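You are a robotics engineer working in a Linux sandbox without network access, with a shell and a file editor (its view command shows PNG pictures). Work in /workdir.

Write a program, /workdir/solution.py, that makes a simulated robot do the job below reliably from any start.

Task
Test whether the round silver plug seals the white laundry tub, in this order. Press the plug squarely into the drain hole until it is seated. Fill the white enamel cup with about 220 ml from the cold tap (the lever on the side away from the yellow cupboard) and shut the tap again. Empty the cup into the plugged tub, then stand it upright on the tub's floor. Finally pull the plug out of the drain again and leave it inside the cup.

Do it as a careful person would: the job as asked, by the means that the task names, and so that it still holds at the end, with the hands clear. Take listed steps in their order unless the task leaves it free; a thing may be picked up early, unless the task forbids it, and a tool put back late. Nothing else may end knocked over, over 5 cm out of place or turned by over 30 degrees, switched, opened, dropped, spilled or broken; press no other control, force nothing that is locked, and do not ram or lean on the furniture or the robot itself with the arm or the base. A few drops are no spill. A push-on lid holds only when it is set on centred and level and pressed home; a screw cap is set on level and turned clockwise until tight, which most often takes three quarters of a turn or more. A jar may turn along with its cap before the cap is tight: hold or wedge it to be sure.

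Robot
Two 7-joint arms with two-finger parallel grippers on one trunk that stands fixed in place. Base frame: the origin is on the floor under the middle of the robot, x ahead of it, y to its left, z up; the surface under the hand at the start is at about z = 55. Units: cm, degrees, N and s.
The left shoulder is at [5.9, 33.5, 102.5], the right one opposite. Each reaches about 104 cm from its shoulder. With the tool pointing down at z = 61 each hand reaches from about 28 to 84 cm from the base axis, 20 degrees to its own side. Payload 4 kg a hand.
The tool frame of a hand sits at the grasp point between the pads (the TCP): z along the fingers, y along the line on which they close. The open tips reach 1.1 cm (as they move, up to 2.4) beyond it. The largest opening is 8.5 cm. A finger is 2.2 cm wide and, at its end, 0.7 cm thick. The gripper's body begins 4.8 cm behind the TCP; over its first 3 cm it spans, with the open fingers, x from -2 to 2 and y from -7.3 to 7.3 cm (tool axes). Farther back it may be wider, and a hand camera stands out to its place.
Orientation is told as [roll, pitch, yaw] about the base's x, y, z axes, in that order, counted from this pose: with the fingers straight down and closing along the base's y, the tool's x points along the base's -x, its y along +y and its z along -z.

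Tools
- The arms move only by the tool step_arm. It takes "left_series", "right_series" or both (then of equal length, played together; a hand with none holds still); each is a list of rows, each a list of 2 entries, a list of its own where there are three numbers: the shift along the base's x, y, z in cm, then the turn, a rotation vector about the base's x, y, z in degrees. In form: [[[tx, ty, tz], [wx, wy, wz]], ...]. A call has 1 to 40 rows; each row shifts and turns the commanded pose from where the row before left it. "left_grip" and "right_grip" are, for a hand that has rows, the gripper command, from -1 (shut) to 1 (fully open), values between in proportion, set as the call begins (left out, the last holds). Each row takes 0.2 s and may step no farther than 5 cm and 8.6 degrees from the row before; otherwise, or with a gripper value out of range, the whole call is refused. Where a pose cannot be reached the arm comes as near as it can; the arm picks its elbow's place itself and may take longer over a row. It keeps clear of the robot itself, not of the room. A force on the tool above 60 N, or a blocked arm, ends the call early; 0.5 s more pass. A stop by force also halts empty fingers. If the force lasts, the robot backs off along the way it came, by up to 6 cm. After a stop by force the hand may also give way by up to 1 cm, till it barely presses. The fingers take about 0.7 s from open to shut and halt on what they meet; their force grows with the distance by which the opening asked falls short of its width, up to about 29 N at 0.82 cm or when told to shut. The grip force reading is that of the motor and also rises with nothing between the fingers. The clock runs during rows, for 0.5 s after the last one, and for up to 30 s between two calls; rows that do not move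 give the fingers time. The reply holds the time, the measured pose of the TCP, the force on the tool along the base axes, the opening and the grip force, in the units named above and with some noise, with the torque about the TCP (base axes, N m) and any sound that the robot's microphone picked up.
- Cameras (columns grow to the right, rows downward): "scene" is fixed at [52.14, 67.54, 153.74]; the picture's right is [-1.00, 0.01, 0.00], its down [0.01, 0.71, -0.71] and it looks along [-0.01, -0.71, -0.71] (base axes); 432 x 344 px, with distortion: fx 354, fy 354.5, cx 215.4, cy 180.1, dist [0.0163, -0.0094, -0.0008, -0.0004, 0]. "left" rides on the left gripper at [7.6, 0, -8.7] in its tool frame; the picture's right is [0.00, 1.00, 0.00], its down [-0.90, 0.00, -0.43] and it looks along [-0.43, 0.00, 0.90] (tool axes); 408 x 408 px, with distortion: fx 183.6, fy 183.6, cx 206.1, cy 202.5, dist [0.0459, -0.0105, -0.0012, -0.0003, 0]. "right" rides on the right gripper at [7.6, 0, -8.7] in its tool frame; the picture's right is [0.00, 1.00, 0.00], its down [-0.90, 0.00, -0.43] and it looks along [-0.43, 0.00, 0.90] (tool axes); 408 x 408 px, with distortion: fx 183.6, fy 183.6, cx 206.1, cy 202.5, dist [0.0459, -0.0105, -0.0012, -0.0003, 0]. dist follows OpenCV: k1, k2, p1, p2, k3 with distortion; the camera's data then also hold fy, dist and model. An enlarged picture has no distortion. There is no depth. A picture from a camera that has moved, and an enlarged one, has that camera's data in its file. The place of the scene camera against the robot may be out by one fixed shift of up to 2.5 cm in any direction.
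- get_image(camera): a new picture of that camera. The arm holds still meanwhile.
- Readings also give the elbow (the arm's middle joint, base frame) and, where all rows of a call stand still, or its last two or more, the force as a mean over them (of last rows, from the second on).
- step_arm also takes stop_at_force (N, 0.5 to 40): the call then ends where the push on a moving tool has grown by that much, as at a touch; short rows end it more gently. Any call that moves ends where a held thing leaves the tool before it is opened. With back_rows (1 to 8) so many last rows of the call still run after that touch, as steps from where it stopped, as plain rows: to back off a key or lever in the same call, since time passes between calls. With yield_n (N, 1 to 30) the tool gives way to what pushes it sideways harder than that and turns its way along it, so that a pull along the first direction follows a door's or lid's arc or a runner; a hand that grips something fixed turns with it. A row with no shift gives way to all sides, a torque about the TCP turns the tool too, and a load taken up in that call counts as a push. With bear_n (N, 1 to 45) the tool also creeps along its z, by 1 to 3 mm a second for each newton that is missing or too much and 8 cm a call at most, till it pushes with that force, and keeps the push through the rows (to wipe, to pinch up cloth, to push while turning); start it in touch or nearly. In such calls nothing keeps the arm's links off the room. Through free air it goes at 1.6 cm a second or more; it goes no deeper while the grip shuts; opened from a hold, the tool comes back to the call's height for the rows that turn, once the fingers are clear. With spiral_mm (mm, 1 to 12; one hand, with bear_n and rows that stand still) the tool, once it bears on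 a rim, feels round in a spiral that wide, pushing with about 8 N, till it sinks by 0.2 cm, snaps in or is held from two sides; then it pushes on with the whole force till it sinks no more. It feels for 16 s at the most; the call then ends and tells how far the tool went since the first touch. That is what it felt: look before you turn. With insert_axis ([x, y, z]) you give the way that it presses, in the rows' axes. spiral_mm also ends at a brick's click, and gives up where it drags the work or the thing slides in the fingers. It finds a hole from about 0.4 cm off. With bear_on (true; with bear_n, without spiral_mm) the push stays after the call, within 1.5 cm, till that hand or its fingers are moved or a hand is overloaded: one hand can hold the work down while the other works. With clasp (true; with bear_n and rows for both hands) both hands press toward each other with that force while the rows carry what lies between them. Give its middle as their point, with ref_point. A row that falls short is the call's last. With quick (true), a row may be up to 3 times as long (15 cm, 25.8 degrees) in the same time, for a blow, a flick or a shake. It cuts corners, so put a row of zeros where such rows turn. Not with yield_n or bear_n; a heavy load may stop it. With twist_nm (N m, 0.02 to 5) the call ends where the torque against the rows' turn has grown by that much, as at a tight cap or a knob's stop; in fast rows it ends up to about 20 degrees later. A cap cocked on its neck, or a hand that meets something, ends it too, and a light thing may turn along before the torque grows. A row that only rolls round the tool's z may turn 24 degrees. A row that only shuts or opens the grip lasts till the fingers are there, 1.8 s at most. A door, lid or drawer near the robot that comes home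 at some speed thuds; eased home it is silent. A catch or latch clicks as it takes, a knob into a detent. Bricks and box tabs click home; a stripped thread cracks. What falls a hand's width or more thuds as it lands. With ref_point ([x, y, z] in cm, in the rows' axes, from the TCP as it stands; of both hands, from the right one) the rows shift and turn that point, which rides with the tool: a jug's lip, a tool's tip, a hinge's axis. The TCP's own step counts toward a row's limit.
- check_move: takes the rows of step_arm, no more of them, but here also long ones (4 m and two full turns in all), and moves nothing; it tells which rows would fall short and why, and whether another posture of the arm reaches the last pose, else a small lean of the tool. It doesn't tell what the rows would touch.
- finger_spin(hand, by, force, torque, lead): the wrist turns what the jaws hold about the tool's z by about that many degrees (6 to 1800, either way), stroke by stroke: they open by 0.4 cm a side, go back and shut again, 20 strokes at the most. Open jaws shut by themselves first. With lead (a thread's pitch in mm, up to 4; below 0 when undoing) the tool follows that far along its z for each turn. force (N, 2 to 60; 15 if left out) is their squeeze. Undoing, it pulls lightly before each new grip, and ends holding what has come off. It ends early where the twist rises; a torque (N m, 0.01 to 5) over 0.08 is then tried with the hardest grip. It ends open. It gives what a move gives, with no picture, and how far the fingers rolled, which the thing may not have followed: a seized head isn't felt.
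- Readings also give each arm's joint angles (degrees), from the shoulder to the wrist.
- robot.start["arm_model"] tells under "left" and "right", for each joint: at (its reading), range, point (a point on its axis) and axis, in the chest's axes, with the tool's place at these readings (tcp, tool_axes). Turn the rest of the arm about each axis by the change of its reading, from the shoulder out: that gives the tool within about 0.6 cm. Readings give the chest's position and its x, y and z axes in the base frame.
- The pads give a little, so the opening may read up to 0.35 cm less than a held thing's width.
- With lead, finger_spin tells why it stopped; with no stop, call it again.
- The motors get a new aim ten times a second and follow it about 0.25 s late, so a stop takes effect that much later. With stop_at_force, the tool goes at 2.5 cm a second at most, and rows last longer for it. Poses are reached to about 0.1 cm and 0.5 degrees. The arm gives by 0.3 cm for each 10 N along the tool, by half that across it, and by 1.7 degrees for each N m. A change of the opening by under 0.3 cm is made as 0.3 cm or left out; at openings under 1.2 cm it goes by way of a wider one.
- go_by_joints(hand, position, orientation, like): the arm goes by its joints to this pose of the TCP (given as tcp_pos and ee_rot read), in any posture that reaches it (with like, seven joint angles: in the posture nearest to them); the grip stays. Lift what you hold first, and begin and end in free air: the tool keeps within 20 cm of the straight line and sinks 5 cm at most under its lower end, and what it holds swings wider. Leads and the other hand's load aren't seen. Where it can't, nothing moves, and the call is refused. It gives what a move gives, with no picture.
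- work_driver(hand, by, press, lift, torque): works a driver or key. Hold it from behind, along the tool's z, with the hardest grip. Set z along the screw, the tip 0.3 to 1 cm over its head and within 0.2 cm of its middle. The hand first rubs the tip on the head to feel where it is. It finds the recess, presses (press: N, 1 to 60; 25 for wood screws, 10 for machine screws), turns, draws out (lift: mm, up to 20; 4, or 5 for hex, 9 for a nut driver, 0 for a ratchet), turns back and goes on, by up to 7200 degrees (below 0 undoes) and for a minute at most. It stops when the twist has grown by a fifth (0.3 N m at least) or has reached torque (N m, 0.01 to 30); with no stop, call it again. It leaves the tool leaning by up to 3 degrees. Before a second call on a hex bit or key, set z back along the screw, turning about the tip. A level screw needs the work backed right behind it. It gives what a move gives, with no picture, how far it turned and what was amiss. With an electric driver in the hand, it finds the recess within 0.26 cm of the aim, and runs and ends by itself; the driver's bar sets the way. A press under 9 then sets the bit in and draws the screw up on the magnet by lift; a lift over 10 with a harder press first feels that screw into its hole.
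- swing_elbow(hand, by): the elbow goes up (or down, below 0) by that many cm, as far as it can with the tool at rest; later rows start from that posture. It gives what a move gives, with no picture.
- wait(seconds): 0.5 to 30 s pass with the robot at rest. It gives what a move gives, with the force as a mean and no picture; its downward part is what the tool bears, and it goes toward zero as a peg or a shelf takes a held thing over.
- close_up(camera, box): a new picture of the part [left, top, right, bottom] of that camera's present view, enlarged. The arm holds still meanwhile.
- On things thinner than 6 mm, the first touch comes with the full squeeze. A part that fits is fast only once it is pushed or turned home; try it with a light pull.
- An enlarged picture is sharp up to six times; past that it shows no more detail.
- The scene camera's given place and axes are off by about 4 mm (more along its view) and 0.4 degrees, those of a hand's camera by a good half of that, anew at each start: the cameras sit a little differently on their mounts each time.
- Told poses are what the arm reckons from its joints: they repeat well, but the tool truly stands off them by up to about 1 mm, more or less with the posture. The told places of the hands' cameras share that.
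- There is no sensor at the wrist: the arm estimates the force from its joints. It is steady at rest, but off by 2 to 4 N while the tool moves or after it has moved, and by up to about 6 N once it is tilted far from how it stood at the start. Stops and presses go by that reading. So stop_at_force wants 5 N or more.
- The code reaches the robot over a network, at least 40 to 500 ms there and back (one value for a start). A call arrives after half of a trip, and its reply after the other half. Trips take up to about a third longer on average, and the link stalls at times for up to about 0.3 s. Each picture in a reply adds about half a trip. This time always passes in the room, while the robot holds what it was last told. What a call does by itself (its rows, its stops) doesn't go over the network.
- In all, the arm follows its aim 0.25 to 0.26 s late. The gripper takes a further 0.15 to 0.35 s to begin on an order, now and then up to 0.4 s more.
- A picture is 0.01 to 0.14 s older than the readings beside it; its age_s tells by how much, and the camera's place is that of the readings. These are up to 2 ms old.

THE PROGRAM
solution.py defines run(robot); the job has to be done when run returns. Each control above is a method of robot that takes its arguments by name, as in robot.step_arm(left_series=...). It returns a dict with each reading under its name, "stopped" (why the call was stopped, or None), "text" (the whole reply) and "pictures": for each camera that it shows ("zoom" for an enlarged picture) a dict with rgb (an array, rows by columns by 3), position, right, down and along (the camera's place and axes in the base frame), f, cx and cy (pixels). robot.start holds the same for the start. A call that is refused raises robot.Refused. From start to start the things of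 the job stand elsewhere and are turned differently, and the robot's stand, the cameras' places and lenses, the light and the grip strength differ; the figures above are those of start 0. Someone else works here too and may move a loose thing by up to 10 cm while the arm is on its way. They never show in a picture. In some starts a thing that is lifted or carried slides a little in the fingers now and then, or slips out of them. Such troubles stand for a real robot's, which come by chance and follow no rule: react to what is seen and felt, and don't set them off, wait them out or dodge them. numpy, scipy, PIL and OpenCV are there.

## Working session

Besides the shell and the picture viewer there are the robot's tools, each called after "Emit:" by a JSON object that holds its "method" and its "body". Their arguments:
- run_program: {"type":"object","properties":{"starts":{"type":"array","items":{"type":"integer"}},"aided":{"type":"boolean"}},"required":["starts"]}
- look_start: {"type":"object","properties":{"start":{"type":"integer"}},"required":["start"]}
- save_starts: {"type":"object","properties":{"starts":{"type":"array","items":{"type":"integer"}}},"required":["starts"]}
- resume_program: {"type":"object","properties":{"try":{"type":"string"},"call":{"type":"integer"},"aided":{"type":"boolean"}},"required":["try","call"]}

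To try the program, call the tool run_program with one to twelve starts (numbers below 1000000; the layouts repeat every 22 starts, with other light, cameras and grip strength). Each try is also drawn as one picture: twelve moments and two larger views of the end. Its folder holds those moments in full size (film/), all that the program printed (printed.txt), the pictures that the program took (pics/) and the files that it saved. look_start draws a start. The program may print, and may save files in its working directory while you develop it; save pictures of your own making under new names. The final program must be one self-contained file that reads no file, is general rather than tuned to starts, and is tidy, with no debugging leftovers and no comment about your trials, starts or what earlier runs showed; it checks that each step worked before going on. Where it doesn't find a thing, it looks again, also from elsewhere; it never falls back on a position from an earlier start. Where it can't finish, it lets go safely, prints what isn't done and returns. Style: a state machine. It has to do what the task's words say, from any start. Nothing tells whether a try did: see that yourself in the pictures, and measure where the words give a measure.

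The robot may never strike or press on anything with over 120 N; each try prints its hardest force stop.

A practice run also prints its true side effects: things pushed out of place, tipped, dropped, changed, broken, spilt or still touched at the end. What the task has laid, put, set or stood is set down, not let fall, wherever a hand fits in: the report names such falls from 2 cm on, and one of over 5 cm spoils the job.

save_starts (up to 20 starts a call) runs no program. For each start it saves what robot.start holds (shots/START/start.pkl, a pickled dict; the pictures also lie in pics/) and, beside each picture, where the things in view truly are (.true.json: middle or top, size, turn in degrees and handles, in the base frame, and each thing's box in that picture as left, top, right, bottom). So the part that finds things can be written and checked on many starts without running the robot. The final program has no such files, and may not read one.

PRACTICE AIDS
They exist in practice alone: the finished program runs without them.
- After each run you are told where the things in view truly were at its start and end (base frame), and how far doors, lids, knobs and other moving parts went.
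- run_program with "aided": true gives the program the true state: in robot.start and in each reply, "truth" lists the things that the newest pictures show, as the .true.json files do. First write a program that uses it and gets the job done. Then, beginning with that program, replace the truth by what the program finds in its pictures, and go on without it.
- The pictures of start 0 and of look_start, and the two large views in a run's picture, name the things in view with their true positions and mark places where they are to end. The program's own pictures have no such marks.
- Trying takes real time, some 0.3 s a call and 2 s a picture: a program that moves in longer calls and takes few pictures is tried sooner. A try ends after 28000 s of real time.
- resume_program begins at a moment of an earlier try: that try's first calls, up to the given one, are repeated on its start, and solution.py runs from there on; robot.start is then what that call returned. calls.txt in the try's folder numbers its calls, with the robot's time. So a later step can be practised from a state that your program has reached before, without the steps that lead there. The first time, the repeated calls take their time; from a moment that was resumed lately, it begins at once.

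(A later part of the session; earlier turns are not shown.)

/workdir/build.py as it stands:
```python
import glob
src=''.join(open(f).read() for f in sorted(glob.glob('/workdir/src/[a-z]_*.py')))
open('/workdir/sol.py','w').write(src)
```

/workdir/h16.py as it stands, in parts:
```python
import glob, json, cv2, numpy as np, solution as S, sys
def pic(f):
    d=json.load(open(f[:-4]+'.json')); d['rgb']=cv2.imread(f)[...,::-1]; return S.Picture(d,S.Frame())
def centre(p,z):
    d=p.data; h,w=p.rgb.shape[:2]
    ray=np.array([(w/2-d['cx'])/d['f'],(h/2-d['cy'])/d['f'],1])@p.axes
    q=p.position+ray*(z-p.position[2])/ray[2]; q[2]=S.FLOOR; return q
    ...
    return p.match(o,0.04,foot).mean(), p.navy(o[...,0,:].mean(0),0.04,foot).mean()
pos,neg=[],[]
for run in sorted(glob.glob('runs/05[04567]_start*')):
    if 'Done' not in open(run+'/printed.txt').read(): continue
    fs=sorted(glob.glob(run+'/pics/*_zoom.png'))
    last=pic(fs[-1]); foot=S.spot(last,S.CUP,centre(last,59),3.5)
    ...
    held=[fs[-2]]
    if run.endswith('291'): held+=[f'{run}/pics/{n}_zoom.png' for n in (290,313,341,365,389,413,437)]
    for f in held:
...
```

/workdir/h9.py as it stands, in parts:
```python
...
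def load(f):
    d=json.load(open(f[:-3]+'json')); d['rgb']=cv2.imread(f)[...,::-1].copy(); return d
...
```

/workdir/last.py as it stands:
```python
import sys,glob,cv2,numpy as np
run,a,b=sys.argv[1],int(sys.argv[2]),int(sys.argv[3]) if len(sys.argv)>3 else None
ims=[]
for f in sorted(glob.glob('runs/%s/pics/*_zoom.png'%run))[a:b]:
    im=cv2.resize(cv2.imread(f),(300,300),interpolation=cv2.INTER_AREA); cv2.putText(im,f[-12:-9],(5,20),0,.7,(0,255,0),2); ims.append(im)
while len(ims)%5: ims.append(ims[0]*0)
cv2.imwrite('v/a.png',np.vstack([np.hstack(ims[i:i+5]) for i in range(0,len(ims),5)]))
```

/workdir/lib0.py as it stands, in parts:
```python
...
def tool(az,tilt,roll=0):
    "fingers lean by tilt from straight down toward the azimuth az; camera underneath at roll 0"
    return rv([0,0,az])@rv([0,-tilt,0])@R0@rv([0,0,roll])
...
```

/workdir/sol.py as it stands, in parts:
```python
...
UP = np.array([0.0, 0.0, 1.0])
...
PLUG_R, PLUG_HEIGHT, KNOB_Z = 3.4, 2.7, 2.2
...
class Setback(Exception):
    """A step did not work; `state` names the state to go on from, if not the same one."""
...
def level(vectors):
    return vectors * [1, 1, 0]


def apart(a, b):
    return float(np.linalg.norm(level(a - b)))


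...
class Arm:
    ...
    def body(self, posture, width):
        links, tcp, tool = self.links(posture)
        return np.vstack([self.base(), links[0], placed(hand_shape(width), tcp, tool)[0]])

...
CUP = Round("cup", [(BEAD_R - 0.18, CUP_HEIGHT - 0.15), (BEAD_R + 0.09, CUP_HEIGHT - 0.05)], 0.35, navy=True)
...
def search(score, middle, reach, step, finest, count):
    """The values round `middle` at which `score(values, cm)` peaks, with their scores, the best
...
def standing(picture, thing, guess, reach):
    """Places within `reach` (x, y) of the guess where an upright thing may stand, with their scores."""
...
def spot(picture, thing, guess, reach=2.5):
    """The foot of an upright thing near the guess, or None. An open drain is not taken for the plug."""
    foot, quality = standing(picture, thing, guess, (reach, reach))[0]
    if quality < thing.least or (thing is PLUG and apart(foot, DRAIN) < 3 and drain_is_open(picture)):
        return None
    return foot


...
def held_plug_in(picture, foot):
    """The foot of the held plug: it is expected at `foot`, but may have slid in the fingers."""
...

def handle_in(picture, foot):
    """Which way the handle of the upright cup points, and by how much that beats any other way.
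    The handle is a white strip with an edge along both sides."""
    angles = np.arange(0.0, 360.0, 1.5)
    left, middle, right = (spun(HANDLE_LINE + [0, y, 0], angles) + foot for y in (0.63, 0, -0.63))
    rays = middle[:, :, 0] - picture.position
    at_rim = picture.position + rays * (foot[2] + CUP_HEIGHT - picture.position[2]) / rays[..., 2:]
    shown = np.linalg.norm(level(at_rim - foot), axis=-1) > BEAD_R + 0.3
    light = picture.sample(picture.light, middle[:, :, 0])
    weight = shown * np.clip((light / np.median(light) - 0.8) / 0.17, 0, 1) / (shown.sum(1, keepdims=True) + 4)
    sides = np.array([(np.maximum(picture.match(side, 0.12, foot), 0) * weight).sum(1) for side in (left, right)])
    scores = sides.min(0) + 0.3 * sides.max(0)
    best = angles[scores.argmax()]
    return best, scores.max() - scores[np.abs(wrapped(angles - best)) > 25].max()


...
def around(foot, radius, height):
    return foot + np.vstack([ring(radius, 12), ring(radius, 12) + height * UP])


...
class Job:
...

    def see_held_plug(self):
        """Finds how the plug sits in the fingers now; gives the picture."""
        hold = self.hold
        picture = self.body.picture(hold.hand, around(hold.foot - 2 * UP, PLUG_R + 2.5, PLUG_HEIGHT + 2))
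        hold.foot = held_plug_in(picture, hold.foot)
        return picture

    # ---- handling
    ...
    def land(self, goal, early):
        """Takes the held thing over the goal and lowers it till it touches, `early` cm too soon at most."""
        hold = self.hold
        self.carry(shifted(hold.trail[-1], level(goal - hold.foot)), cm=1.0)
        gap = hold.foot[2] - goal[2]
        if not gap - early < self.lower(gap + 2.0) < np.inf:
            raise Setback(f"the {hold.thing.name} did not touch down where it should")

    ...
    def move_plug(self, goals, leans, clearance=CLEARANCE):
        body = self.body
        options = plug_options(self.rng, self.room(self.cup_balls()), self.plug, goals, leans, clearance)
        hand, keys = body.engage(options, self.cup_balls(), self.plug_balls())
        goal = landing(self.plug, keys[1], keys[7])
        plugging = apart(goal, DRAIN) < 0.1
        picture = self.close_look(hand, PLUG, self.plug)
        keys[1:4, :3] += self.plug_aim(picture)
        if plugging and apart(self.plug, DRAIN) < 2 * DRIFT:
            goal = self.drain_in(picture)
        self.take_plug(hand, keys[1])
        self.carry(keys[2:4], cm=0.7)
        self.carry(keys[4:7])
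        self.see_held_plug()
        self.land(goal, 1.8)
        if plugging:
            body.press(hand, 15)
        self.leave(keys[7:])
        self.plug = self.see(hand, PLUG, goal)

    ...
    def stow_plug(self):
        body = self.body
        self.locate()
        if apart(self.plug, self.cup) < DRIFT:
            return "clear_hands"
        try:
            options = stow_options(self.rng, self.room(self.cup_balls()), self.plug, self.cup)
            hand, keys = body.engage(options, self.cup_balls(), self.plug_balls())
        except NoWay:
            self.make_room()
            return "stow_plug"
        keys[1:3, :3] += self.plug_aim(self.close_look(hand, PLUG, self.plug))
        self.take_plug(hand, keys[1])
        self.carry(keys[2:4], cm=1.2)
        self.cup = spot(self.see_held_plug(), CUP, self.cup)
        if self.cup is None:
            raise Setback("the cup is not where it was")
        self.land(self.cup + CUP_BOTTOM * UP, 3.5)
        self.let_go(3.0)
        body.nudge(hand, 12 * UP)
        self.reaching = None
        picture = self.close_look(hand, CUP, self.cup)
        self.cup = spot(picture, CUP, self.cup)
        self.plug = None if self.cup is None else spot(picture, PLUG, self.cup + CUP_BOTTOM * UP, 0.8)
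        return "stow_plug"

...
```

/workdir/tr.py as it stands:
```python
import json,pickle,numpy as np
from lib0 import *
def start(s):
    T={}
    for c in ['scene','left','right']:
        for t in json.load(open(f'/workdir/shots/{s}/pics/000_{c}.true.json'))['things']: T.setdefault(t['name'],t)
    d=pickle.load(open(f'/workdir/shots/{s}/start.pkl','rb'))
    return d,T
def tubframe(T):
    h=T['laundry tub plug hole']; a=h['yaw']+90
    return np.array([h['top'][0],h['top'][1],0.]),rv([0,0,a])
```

```bash
cd /workdir && python3 - <<'E'
import glob
def sub(a,b):
    hits=[f for f in glob.glob('src/*.py') if a in open(f).read()]
    assert len(hits)==1,(a,hits)
    t=open(hits[0]).read(); assert t.count(a)==1,a
    open(hits[0],'w').write(t.replace(a,b))
sub('''def handle_in(picture, foot):
''','''def cup_under_plug(picture, foot):
    """The foot of the cup under the held plug, which hides half of its rim, or None. So close up a
    small error in the camera's height counts: it is fitted too, and set right in the picture."""
    def score(shifts, cm):
        return CUP.score(picture, foot + shifts, cm, foot)

    shift, quality = search(score, np.zeros(3), (2.4, 2.4, 1.2), (0.2, 0.2, 0.3), 0.04, 6)[0]
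    if quality < 0.7 * CUP.least:
        return None
    picture.position[2] -= shift[2]
    return foot + level(shift)


def handle_in(picture, foot):
''')
sub('''    def see_held_plug(self):
        """Finds how the plug sits in the fingers now; gives the picture."""
        hold = self.hold
        picture = self.body.picture(hold.hand, around(hold.foot - 2 * UP, PLUG_R + 2.5, PLUG_HEIGHT + 2))
        hold.foot = held_plug_in(picture, hold.foot)
        return picture
''','''    def look_at_hold(self):
        """A picture of the held plug and of what lies under it."""
        return self.body.picture(self.hold.hand, around(self.hold.foot - 2 * UP, PLUG_R + 2.5, PLUG_HEIGHT + 2))
''')
sub('''        self.see_held_plug()
        self.land(goal, 1.8)
''','''        self.hold.foot = held_plug_in(self.look_at_hold(), self.hold.foot)
        self.land(goal, 1.8)
''')
sub('''        self.cup = spot(self.see_held_plug(), CUP, self.cup)
        if self.cup is None:
            raise Setback("the cup is not where it was")
''','''        picture = self.look_at_hold()
        self.cup = cup_under_plug(picture, self.cup)
        if self.cup is None:
            raise Setback("the cup is not where it was")
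        self.hold.foot = held_plug_in(picture, self.hold.foot)
''')
E
python3 build.py && awk 'length>120' sol.py; grep -n see_held_plug sol.py dry.py; diff solution_v10.py sol.py
cat > h20.py <<'E'
import glob, json, cv2, numpy as np, sol as S
exec(open('h16.py').read().split('pos,neg=')[0].replace('solution as S','sol as S'))
d=[]
for run in sorted(glob.glob('runs/05[04567]_start*')):
    if 'Done' not in open(run+'/printed.txt').read() or run[-3:] in('232','240','253'): continue
    fs=sorted(glob.glob(run+'/pics/*_zoom.png'))
    last=pic(fs[-1]); foot=S.spot(last,S.CUP,centre(last,59),3.5)
    for f in [fs[-2]]+[f'{run}/pics/{n}_zoom.png' for n in (290,313,341,365,389,413,437) if run.endswith('291')]:
        p=pic(f); tool=np.linalg.solve(S.CAMERA_AXES,p.axes).T
        exp=p.position-tool@S.CAMERA+1.9*tool[:,2]-S.KNOB_Z*S.UP
        old=S.standing(p,S.CUP,foot,(2.5,2.5))[0][0]-S.held_plug_in(p,exp)
        assert S.cup_under_plug(p,foot+[5,0,0]) is None
        cup=S.cup_under_plug(p,foot); assert cup is not None and cup[2]==S.FLOOR
        d.append(S.apart(old,cup-S.held_plug_in(p,exp)))
print(len(d),'found; change of aim',np.percentile(d,[50,90,100]).round(2))
p=pic('runs/055_start264/pics/185_zoom.png'); print('cup really moved:',S.cup_under_plug(p,centre(p,64)))
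E
python3 h20.py; head -30 dry.py
```

```text
1052a1053,1065
> def cup_under_plug(picture, foot):
>     """The foot of the cup under the held plug, which hides half of its rim, or None. So close up a
>     small error in the camera's height counts: it is fitted too, and set right in the picture."""
>     def score(shifts, cm):
>         return CUP.score(picture, foot + shifts, cm, foot)
> 
>     shift, quality = search(score, np.zeros(3), (2.4, 2.4, 1.2), (0.2, 0.2, 0.3), 0.04, 6)[0]
>     if quality < 0.7 * CUP.least:
>         return None
>     picture.position[2] -= shift[2]
>     return foot + level(shift)
> 
> 
1271,1276c1284,1286
<     def see_held_plug(self):
<         """Finds how the plug sits in the fingers now; gives the picture."""
<         hold = self.hold
<         picture = self.body.picture(hold.hand, around(hold.foot - 2 * UP, PLUG_R + 2.5, PLUG_HEIGHT + 2))
<         hold.foot = held_plug_in(picture, hold.foot)
<         return picture
---
>     def look_at_hold(self):
>         """A picture of the held plug and of what lies under it."""
>         return self.body.picture(self.hold.hand, around(self.hold.foot - 2 * UP, PLUG_R + 2.5, PLUG_HEIGHT + 2))
1349c1359
<         self.see_held_plug()
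---
>         self.hold.foot = held_plug_in(self.look_at_hold(), self.hold.foot)
1624c1634,1635
<         self.cup = spot(self.see_held_plug(), CUP, self.cup)
---
>         picture = self.look_at_hold()
>         self.cup = cup_under_plug(picture, self.cup)
1626a1638
>         self.hold.foot = held_plug_in(picture, self.hold.foot)
63 found; change of aim [0.02 0.16 0.4 ]
cup really moved: None
"""Dry run: kinematic fake robot + perfect perception.  usage: dry.py seed mover starts..."""
import sys,time,io,contextlib,os
os.environ['OMP_NUM_THREADS']='1'; os.environ['OPENBLAS_NUM_THREADS']='1'
import numpy as np, sol
from sol import *
from tr import start
np.set_printoptions(precision=1,suppress=True,linewidth=200)
class World: pass
W=World()
class Fake:
    class Refused(Exception): pass
    def __init__(s,n,seed,mover):
        d,T=start(n); s.start=d; s.rng=np.random.default_rng(1000*seed+n)
        h=T['laundry tub plug hole']; s.frame=Frame(h['top'][0]+s.rng.normal(0,.2),h['top'][1]+s.rng.normal(0,.2),h['yaw']+90+s.rng.normal(0,.3))
        fr=s.frame; s.pos={}
        s.pos['plug']=fr.from_base(np.array(T['plug']['centre'])); s.pos['plug'][2]=DECK
        c=T['mixing cup']; s.hd=c['yaw']-fr.angle; s.pos['cup']=fr.from_base(np.array(c['centre']))-1.6*bearing(s.hd); s.pos['cup'][2]=FLOOR
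        s.arms={h:Arm(d['arm_model'][h],d['chest position'],d['chest axes'],fr) for h in HANDS}
        s.q={h:np.array(d[h+'_joint angles'],float) for h in HANDS}; s.w={h:8.5 for h in HANDS}; s.pen={h:0 for h in HANDS}
        s.held=None; s.t=0; s.ml=0; s.lever=0; s.moves=mover; s.log=[]
    def pose(s,h): t,a=s.arms[h].forward(s.q[h])[:2]; return t[0],a[0]
    def reply(s,stopped=None,dt=1):
        s.t+=dt; r={'clock':s.t,'stopped':stopped}
        for h in HANDS:
            t,a=s.pose(h); r[h+'_tcp_pos']=s.frame.to_base(t); r[h+'_joint angles']=s.q[h]; r[h+'_width']=s.w[h]
            r[h+'_ee_rot']=Rotation.from_matrix(s.frame.axes@a@np.diag([-1.,1,-1])).as_euler('xyz',degrees=True); r[h+'_wrist_force']=np.array([0,0,16*s.pen[h]])
        return r
    def wait(s,seconds):
        if s.held and s.held[1]=='lever' and s.lever>5: s.ml+=3.3*seconds
        if s.held and s.held[1]=='cup' and (s.pose(s.held[0])[1]@s.held[3])[2,2]<-0.2: s.ml=0
```

```bash
cd /workdir && cp sol.py solution.py && cp sol.py solution_v11.py
```

```text
(no output)
```

Emit:
{"method": "run_program", "body": {"starts": [291,295,296,297,298,299,300,301,302,303,304,305]}}

```text
start 291: the program ran to its end; ended at 469 s after 205 calls; force stops 0; side effects: none; picture: runs/058_start291/film.png
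truly, at the start (base frame, cm): plug middle [80.4, 16.3, 87.3], turned 75.0 degrees; laundry tub plug hole top [51.3, 0.0, 55.0], turned -90.0 degrees; mixing cup middle [33.3, -17.9, 59.0], turned 81.0 degrees; laundry tub middle [54.4, 0.0, 43.0], turned -90.0 degrees; laundry tub inside top [48.3, 0.0, 55.0], turned -90.0 degrees; tap spout middle [70.7, 0.0, 113.0], turned to 0.0 degrees (shut 0.0, open 60.0)
truly, at the end (base frame, cm): plug middle [57.5, -11.1, 56.7], turned 79.0 degrees; laundry tub plug hole top [51.3, 0.0, 55.0], turned -90.0 degrees; mixing cup middle [57.1, -9.8, 59.0], turned 111.0 degrees; laundry tub middle [54.4, 0.0, 43.0], turned -90.0 degrees; laundry tub inside top [48.3, 0.0, 55.0], turned -90.0 degrees
truly, parts that move: tap spout turns from 0 (shut) to 60 (open) degrees: 0 at the start, 0 to 0 on the way, 0 at the end; cold tap turns from 0 (shut) to 85 (open) degrees: -0 at the start, -0 to 7.4 on the way, 0 at the end; hot tap turns from 0 (shut) to 85 (open) degrees: 0 at the start, 0 to 0 on the way, 0 at the end
The cup holds about 221 ml.
Setback in empty_cup: the cup has slid toward the finger tips.
Done: the plug lies in the cup, which stands upright in the tub.

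start 295: the program ran to its end; ended at 518 s after 207 calls; force stops 0; side effects: none; picture: runs/058_start295/film.png
truly, at the start (base frame, cm): plug middle [72.4, 20.1, 87.3], turned 125.0 degrees; laundry tub plug hole top [64.6, -6.2, 55.0], turned -45.0 degrees; mixing cup middle [73.3, -5.0, 59.0], turned -93.0 degrees; laundry tub middle [66.8, -3.9, 43.0], turned -45.0 degrees; laundry tub inside top [62.4, -8.3, 55.0], turned -45.0 degrees
truly, at the end (base frame, cm): plug middle [52.1, -2.6, 56.7], turned 106.0 degrees; laundry tub plug hole top [64.6, -6.2, 55.0], turned -45.0 degrees; mixing cup middle [53.6, -2.1, 59.0], turned 16.0 degrees; laundry tub middle [66.8, -3.9, 43.0], turned -45.0 degrees; laundry tub inside top [62.4, -8.3, 55.0], turned -45.0 degrees
truly, parts that move: tap spout turns from 0 (shut) to 60 (open) degrees: 0 at the start, 0 to 0 on the way, 0 at the end; hot tap turns from 0 (shut) to 85 (open) degrees: 0 at the start, 0 to 0 on the way, 0 at the end; cold tap turns from 0 (shut) to 85 (open) degrees: -0 at the start, -0 to 7.3 on the way, 0.1 at the end
Setback in place_cup: the cup is not where it was.
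The cup holds about 228 ml.
Done: the plug lies in the cup, which stands upright in the tub.

start 296: the program ran to its end; ended at 434 s after 183 calls; force stops 0; side effects: none; picture: runs/058_start296/film.png
truly, at the start (base frame, cm): plug middle [78.0, 21.0, 87.3], turned -47.0 degrees; laundry tub plug hole top [71.6, -6.2, 55.0], turned -45.0 degrees; mixing cup middle [66.3, -28.2, 59.0], turned 74.0 degrees; laundry tub middle [73.9, -3.9, 43.0], turned -45.0 degrees; laundry tub inside top [69.5, -8.3, 55.0], turned -45.0 degrees
truly, at the end (base frame, cm): plug middle [68.0, -21.2, 56.7], turned -44.0 degrees; laundry tub plug hole top [71.6, -6.2, 55.0], turned -45.0 degrees; mixing cup middle [67.3, -19.9, 59.0], turned 114.0 degrees; laundry tub middle [73.9, -3.9, 43.0], turned -45.0 degrees; laundry tub inside top [69.5, -8.3, 55.0], turned -45.0 degrees
truly, parts that move: tap spout turns from 0 (shut) to 60 (open) degrees: 0 at the start, 0 to 0 on the way, 0 at the end; hot tap turns from 0 (shut) to 85 (open) degrees: 0 at the start, 0 to 0 on the way, 0 at the end; cold tap turns from 0 (shut) to 85 (open) degrees: -0 at the start, -0 to 7.4 on the way, 0 at the end
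The cup holds about 221 ml.
Done: the plug lies in the cup, which stands upright in the tub.

start 297: the program ran to its end; ended at 472 s after 199 calls; force stops 0; side effects: none; picture: runs/058_start297/film.png
truly, at the start (base frame, cm): plug middle [65.9, 27.6, 87.3], turned 175.0 degrees; laundry tub plug hole top [64.6, -6.2, 55.0], turned -45.0 degrees; mixing cup middle [53.4, -21.5, 59.0], turned -47.0 degrees; laundry tub middle [66.8, -3.9, 43.0], turned -45.0 degrees; laundry tub inside top [62.4, -8.3, 55.0], turned -45.0 degrees
truly, at the end (base frame, cm): plug middle [58.1, 3.8, 56.7], turned 175.0 degrees; laundry tub plug hole top [64.6, -6.2, 55.0], turned -45.0 degrees; mixing cup middle [59.4, 4.7, 59.0], turned 36.0 degrees; laundry tub middle [66.8, -3.9, 43.0], turned -45.0 degrees; laundry tub inside top [62.4, -8.3, 55.0], turned -45.0 degrees
truly, parts that move: tap spout turns from 0 (shut) to 60 (open) degrees: 0 at the start, 0 to 0 on the way, 0 at the end; hot tap turns from 0 (shut) to 85 (open) degrees: 0 at the start, 0 to 0 on the way, 0 at the end; cold tap turns from 0 (shut) to 85 (open) degrees: -0 at the start, -0 to 7.6 on the way, 0 at the end
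Setback in place_plug: the fingers missed the plug.
The cup holds about 225 ml.
Done: the plug lies in the cup, which stands upright in the tub.

start 298: the program ran to its end; ended at 453 s after 178 calls; force stops 0; side effects: none; picture: runs/058_start298/film.png
truly, at the start (base frame, cm): plug middle [77.4, 21.8, 87.3], turned 128.0 degrees; laundry tub plug hole top [64.6, -6.2, 55.0], turned -45.0 degrees; mixing cup middle [51.9, -19.2, 59.0], turned 22.0 degrees; laundry tub middle [66.8, -3.9, 43.0], turned -45.0 degrees; laundry tub inside top [62.4, -8.3, 55.0], turned -45.0 degrees
truly, at the end (base frame, cm): plug middle [56.2, 2.0, 56.7], turned 139.0 degrees; laundry tub plug hole top [64.6, -6.2, 55.0], turned -45.0 degrees; mixing cup middle [55.5, 3.5, 59.0], turned 116.0 degrees; laundry tub middle [66.8, -3.9, 43.0], turned -45.0 degrees; laundry tub inside top [62.4, -8.3, 55.0], turned -45.0 degrees
truly, parts that move: tap spout turns from 0 (shut) to 60 (open) degrees: 0 at the start, 0 to 0 on the way, 0 at the end; hot tap turns from 0 (shut) to 85 (open) degrees: 0 at the start, 0 to 0 on the way, 0 at the end; cold tap turns from 0 (shut) to 85 (open) degrees: -0 at the start, -0 to 6.9 on the way, 0 at the end
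The cup holds about 221 ml.
Done: the plug lies in the cup, which stands upright in the tub.

start 299: the program ran to its end; ended at 495 s after 198 calls; force stops 0; side effects: none; picture: runs/058_start299/film.png
truly, at the start (base frame, cm): plug middle [87.1, 6.9, 87.3], turned 130.0 degrees; laundry tub plug hole top [61.3, 0.0, 55.0], turned -90.0 degrees; mixing cup middle [63.2, -10.0, 59.0], turned -77.0 degrees; laundry tub middle [64.4, 0.0, 43.0], turned -90.0 degrees; laundry tub inside top [58.3, 0.0, 55.0], turned -90.0 degrees; tap spout middle [80.7, 0.0, 113.0], turned to 0.0 degrees (shut 0.0, open 60.0)
truly, at the end (base frame, cm): plug middle [65.7, -13.0, 56.7], turned 104.0 degrees; laundry tub plug hole top [61.3, 0.0, 55.0], turned -90.0 degrees; mixing cup middle [66.6, -14.5, 59.0], turned -62.0 degrees; laundry tub middle [64.4, 0.0, 43.0], turned -90.0 degrees; laundry tub inside top [58.3, 0.0, 55.0], turned -90.0 degrees
truly, parts that move: tap spout turns from 0 (shut) to 60 (open) degrees: 0 at the start, 0 to 0 on the way, 0 at the end; hot tap turns from 0 (shut) to 85 (open) degrees: 0 at the start, 0 to 0 on the way, -0 at the end; cold tap turns from 0 (shut) to 85 (open) degrees: -0 at the start, -0 to 8.7 on the way, 0.1 at the end
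The cup holds about 218 ml.
Setback in stow_plug: the right hand did not get through: stopped in row 6 (right hand): the held thing left the tool; the commanded pose is now the measured one.
Done: the plug lies in the cup, which stands upright in the tub.

start 300: the program ran to its end; ended at 526 s after 208 calls; force stops 0; side effects: none; picture: runs/058_start300/film.png
truly, at the start (base frame, cm): plug middle [69.5, 30.5, 87.3], turned -50.0 degrees; laundry tub plug hole top [64.6, -6.2, 55.0], turned -45.0 degrees; mixing cup middle [57.7, -13.3, 59.0], turned -47.0 degrees; laundry tub middle [66.8, -3.9, 43.0], turned -45.0 degrees; laundry tub inside top [62.4, -8.3, 55.0], turned -45.0 degrees
truly, at the end (base frame, cm): plug middle [60.3, -16.6, 56.7], turned -113.0 degrees; laundry tub plug hole top [64.6, -6.2, 55.0], turned -45.0 degrees; mixing cup middle [59.3, -17.6, 59.0], turned -130.0 degrees; laundry tub middle [66.8, -3.9, 43.0], turned -45.0 degrees; laundry tub inside top [62.4, -8.3, 55.0], turned -45.0 degrees
truly, parts that move: tap spout turns from 0 (shut) to 60 (open) degrees: 0 at the start, 0 to 0 on the way, 0 at the end; cold tap turns from 0 (shut) to 85 (open) degrees: -0 at the start, -0 to 7.4 on the way, 0 at the end; hot tap turns from 0 (shut) to 85 (open) degrees: 0 at the start, 0 to 0 on the way, 0 at the end
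The cup holds about 223 ml.
Done: the plug lies in the cup, which stands upright in the tub.

start 301: the program ran to its end; ended at 450 s after 192 calls; force stops 0; side effects: none; picture: runs/058_start301/film.png
truly, at the start (base frame, cm): plug middle [72.5, 23.4, 87.3], turned -53.0 degrees; laundry tub plug hole top [64.6, -6.2, 55.0], turned -45.0 degrees; mixing cup middle [70.6, -26.9, 59.0], turned -62.0 degrees; laundry tub middle [66.8, -3.9, 43.0], turned -45.0 degrees; laundry tub inside top [62.4, -8.3, 55.0], turned -45.0 degrees
truly, at the end (base frame, cm): plug middle [67.4, -19.1, 56.7], turned -72.0 degrees; laundry tub plug hole top [64.6, -6.2, 55.0], turned -45.0 degrees; mixing cup middle [67.9, -20.6, 59.0], turned -72.0 degrees; laundry tub middle [66.8, -3.9, 43.0], turned -45.0 degrees; laundry tub inside top [62.4, -8.3, 55.0], turned -45.0 degrees
truly, parts that move: tap spout turns from 0 (shut) to 60 (open) degrees: 0 at the start, 0 to 0 on the way, 0 at the end; hot tap turns from 0 (shut) to 85 (open) degrees: 0 at the start, 0 to 0 on the way, 0 at the end; cold tap turns from 0 (shut) to 85 (open) degrees: -0 at the start, -0 to 6.9 on the way, 0 at the end
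The cup holds about 223 ml.
Setback in stow_plug: the fingers missed the plug.
Done: the plug lies in the cup, which stands upright in the tub.

start 302: the program ran to its end; ended at 428 s after 185 calls; force stops 0; side effects: none; picture: runs/058_start302/film.png
truly, at the start (base frame, cm): plug middle [77.0, 14.4, 87.3], turned -135.0 degrees; laundry tub plug hole top [64.6, -6.2, 55.0], turned -45.0 degrees; mixing cup middle [69.4, -26.7, 59.0], turned 82.0 degrees; laundry tub middle [66.8, -3.9, 43.0], turned -45.0 degrees; laundry tub inside top [62.4, -8.3, 55.0], turned -45.0 degrees
truly, at the end (base frame, cm): plug middle [52.8, 4.2, 56.7], turned -128.0 degrees; laundry tub plug hole top [64.6, -6.2, 55.0], turned -45.0 degrees; mixing cup middle [52.2, 5.4, 59.0], turned 124.0 degrees; laundry tub middle [66.8, -3.9, 43.0], turned -45.0 degrees; laundry tub inside top [62.4, -8.3, 55.0], turned -45.0 degrees
truly, parts that move: hot tap turns from 0 (shut) to 85 (open) degrees: 0 at the start, 0 to 0 on the way, 0 at the end; tap spout turns from 0 (shut) to 60 (open) degrees: 0 at the start, 0 to 0 on the way, 0 at the end; cold tap turns from 0 (shut) to 85 (open) degrees: -0 at the start, -0 to 7.2 on the way, 0.1 at the end
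The cup holds about 223 ml.
Done: the plug lies in the cup, which stands upright in the tub.

start 303: the program ran to its end; ended at 519 s after 211 calls; force stops 0; side effects: none; picture: runs/058_start303/film.png
truly, at the start (base frame, cm): plug middle [72.1, 20.4, 87.3], turned 103.0 degrees; laundry tub plug hole top [64.6, -6.2, 55.0], turned -45.0 degrees; mixing cup middle [81.1, -9.3, 59.0], turned 56.0 degrees; laundry tub middle [66.8, -3.9, 43.0], turned -45.0 degrees; laundry tub inside top [62.4, -8.3, 55.0], turned -45.0 degrees
truly, at the end (base frame, cm): plug middle [53.4, 3.5, 56.7], turned 97.0 degrees; laundry tub plug hole top [64.6, -6.2, 55.0], turned -45.0 degrees; mixing cup middle [52.8, 4.8, 59.0], turned 117.0 degrees; laundry tub middle [66.8, -3.9, 43.0], turned -45.0 degrees; laundry tub inside top [62.4, -8.3, 55.0], turned -45.0 degrees
truly, parts that move: tap spout turns from 0 (shut) to 60 (open) degrees: 0 at the start, 0 to 0 on the way, 0 at the end; hot tap turns from 0 (shut) to 85 (open) degrees: 0 at the start, 0 to 0 on the way, 0 at the end; cold tap turns from 0 (shut) to 85 (open) degrees: -0 at the start, -0 to 7.8 on the way, 0.1 at the end
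Setback in press_plug: the knob of the plug was not felt at its height.
The cup holds about 228 ml.
Done: the plug lies in the cup, which stands upright in the tub.

start 304: the program ran to its end; ended at 448 s after 173 calls; force stops 0; side effects: none; picture: runs/058_start304/film.png
truly, at the start (base frame, cm): plug middle [85.7, 11.9, 87.3], turned -111.0 degrees; laundry tub plug hole top [61.3, 0.0, 55.0], turned -90.0 degrees; mixing cup middle [45.4, 4.7, 59.0], turned -121.0 degrees; laundry tub middle [64.4, 0.0, 43.0], turned -90.0 degrees; laundry tub inside top [58.3, 0.0, 55.0], turned -90.0 degrees; tap spout middle [80.7, 0.0, 113.0], turned to 0.0 degrees (shut 0.0, open 60.0)
truly, at the end (base frame, cm): plug middle [65.0, -13.3, 56.7], turned -118.0 degrees; laundry tub plug hole top [61.3, 0.0, 55.0], turned -90.0 degrees; mixing cup middle [65.1, -14.8, 59.0], turned -83.0 degrees; laundry tub middle [64.4, 0.0, 43.0], turned -90.0 degrees; laundry tub inside top [58.3, 0.0, 55.0], turned -90.0 degrees
truly, parts that move: tap spout turns from 0 (shut) to 60 (open) degrees: 0 at the start, 0 to 0 on the way, 0 at the end; hot tap turns from 0 (shut) to 85 (open) degrees: 0 at the start, 0 to 0 on the way, 0 at the end; cold tap turns from 0 (shut) to 85 (open) degrees: -0 at the start, -0 to 7.1 on the way, 0 at the end
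The cup holds about 221 ml.
Done: the plug lies in the cup, which stands upright in the tub.

start 305: the program ran to its end; ended at 534 s after 198 calls; force stops 0; side effects: none; picture: runs/058_start305/film.png
truly, at the start (base frame, cm): plug middle [72.7, 23.1, 87.3], turned -40.0 degrees; laundry tub plug hole top [64.6, -6.2, 55.0], turned -45.0 degrees; mixing cup middle [65.2, -22.6, 59.0], turned -22.0 degrees; laundry tub middle [66.8, -3.9, 43.0], turned -45.0 degrees; laundry tub inside top [62.4, -8.3, 55.0], turned -45.0 degrees; tap spout middle [78.3, 7.6, 113.0], turned to 0.0 degrees (shut 0.0, open 60.0)
truly, at the end (base frame, cm): plug middle [66.3, -18.3, 56.7], turned -48.0 degrees; laundry tub plug hole top [64.6, -6.2, 55.0], turned -45.0 degrees; mixing cup middle [67.1, -19.6, 59.0], turned -56.0 degrees; laundry tub middle [66.8, -3.9, 43.0], turned -45.0 degrees; laundry tub inside top [62.4, -8.3, 55.0], turned -45.0 degrees
truly, parts that move: tap spout turns from 0 (shut) to 60 (open) degrees: 0 at the start, 0 to 0 on the way, 0 at the end; hot tap turns from 0 (shut) to 85 (open) degrees: 0 at the start, 0 to 0 on the way, 0 at the end; cold tap turns from 0 (shut) to 85 (open) degrees: -0 at the start, -0 to 6.9 on the way, 0 at the end
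The cup holds about 221 ml.
Done: the plug lies in the cup, which stands upright in the tub.
```

```bash
cd /workdir && cat > h21.py <<'E'
import glob, json, cv2, numpy as np, sys
runs=sorted(glob.glob(f'runs/{sys.argv[1]}_start*')); rows=[]
for run in runs:
    fs=sorted(glob.glob(f'{run}/pics/*_zoom.png'))
    pos=np.array([json.load(open(f[:-4]+'.json'))['position'] for f in fs])
    same=np.r_[False,np.linalg.norm(np.diff(pos,axis=0),axis=1)<0.15]
    r=np.zeros(len(fs),int)
    for i in range(1,len(fs)): r[i]=(r[i-1]+1)*same[i]
    i=r.argmax(); t=[]
    for j in (i-3,i,i+1,-5,-4,-3,-2,-1):
        im=cv2.resize(cv2.imread(fs[j]),(200,200),interpolation=cv2.INTER_AREA); cv2.putText(im,run[-3:]+' '+fs[j][-12:-9],(3,14),0,.5,(0,0,255),1); t.append(im)
    rows.append(np.hstack(t))
cv2.imwrite('v/a1.png',np.vstack(rows[:6])); cv2.imwrite('v/a2.png',np.vstack(rows[6:]))
E
python3 h21.py 058; python3 last.py 058_start299 -15 100; cp v/a.png v/a3.png; python3 last.py 058_start301 -15 100; cp v/a.png v/a4.png
```

```text
(no output)
```

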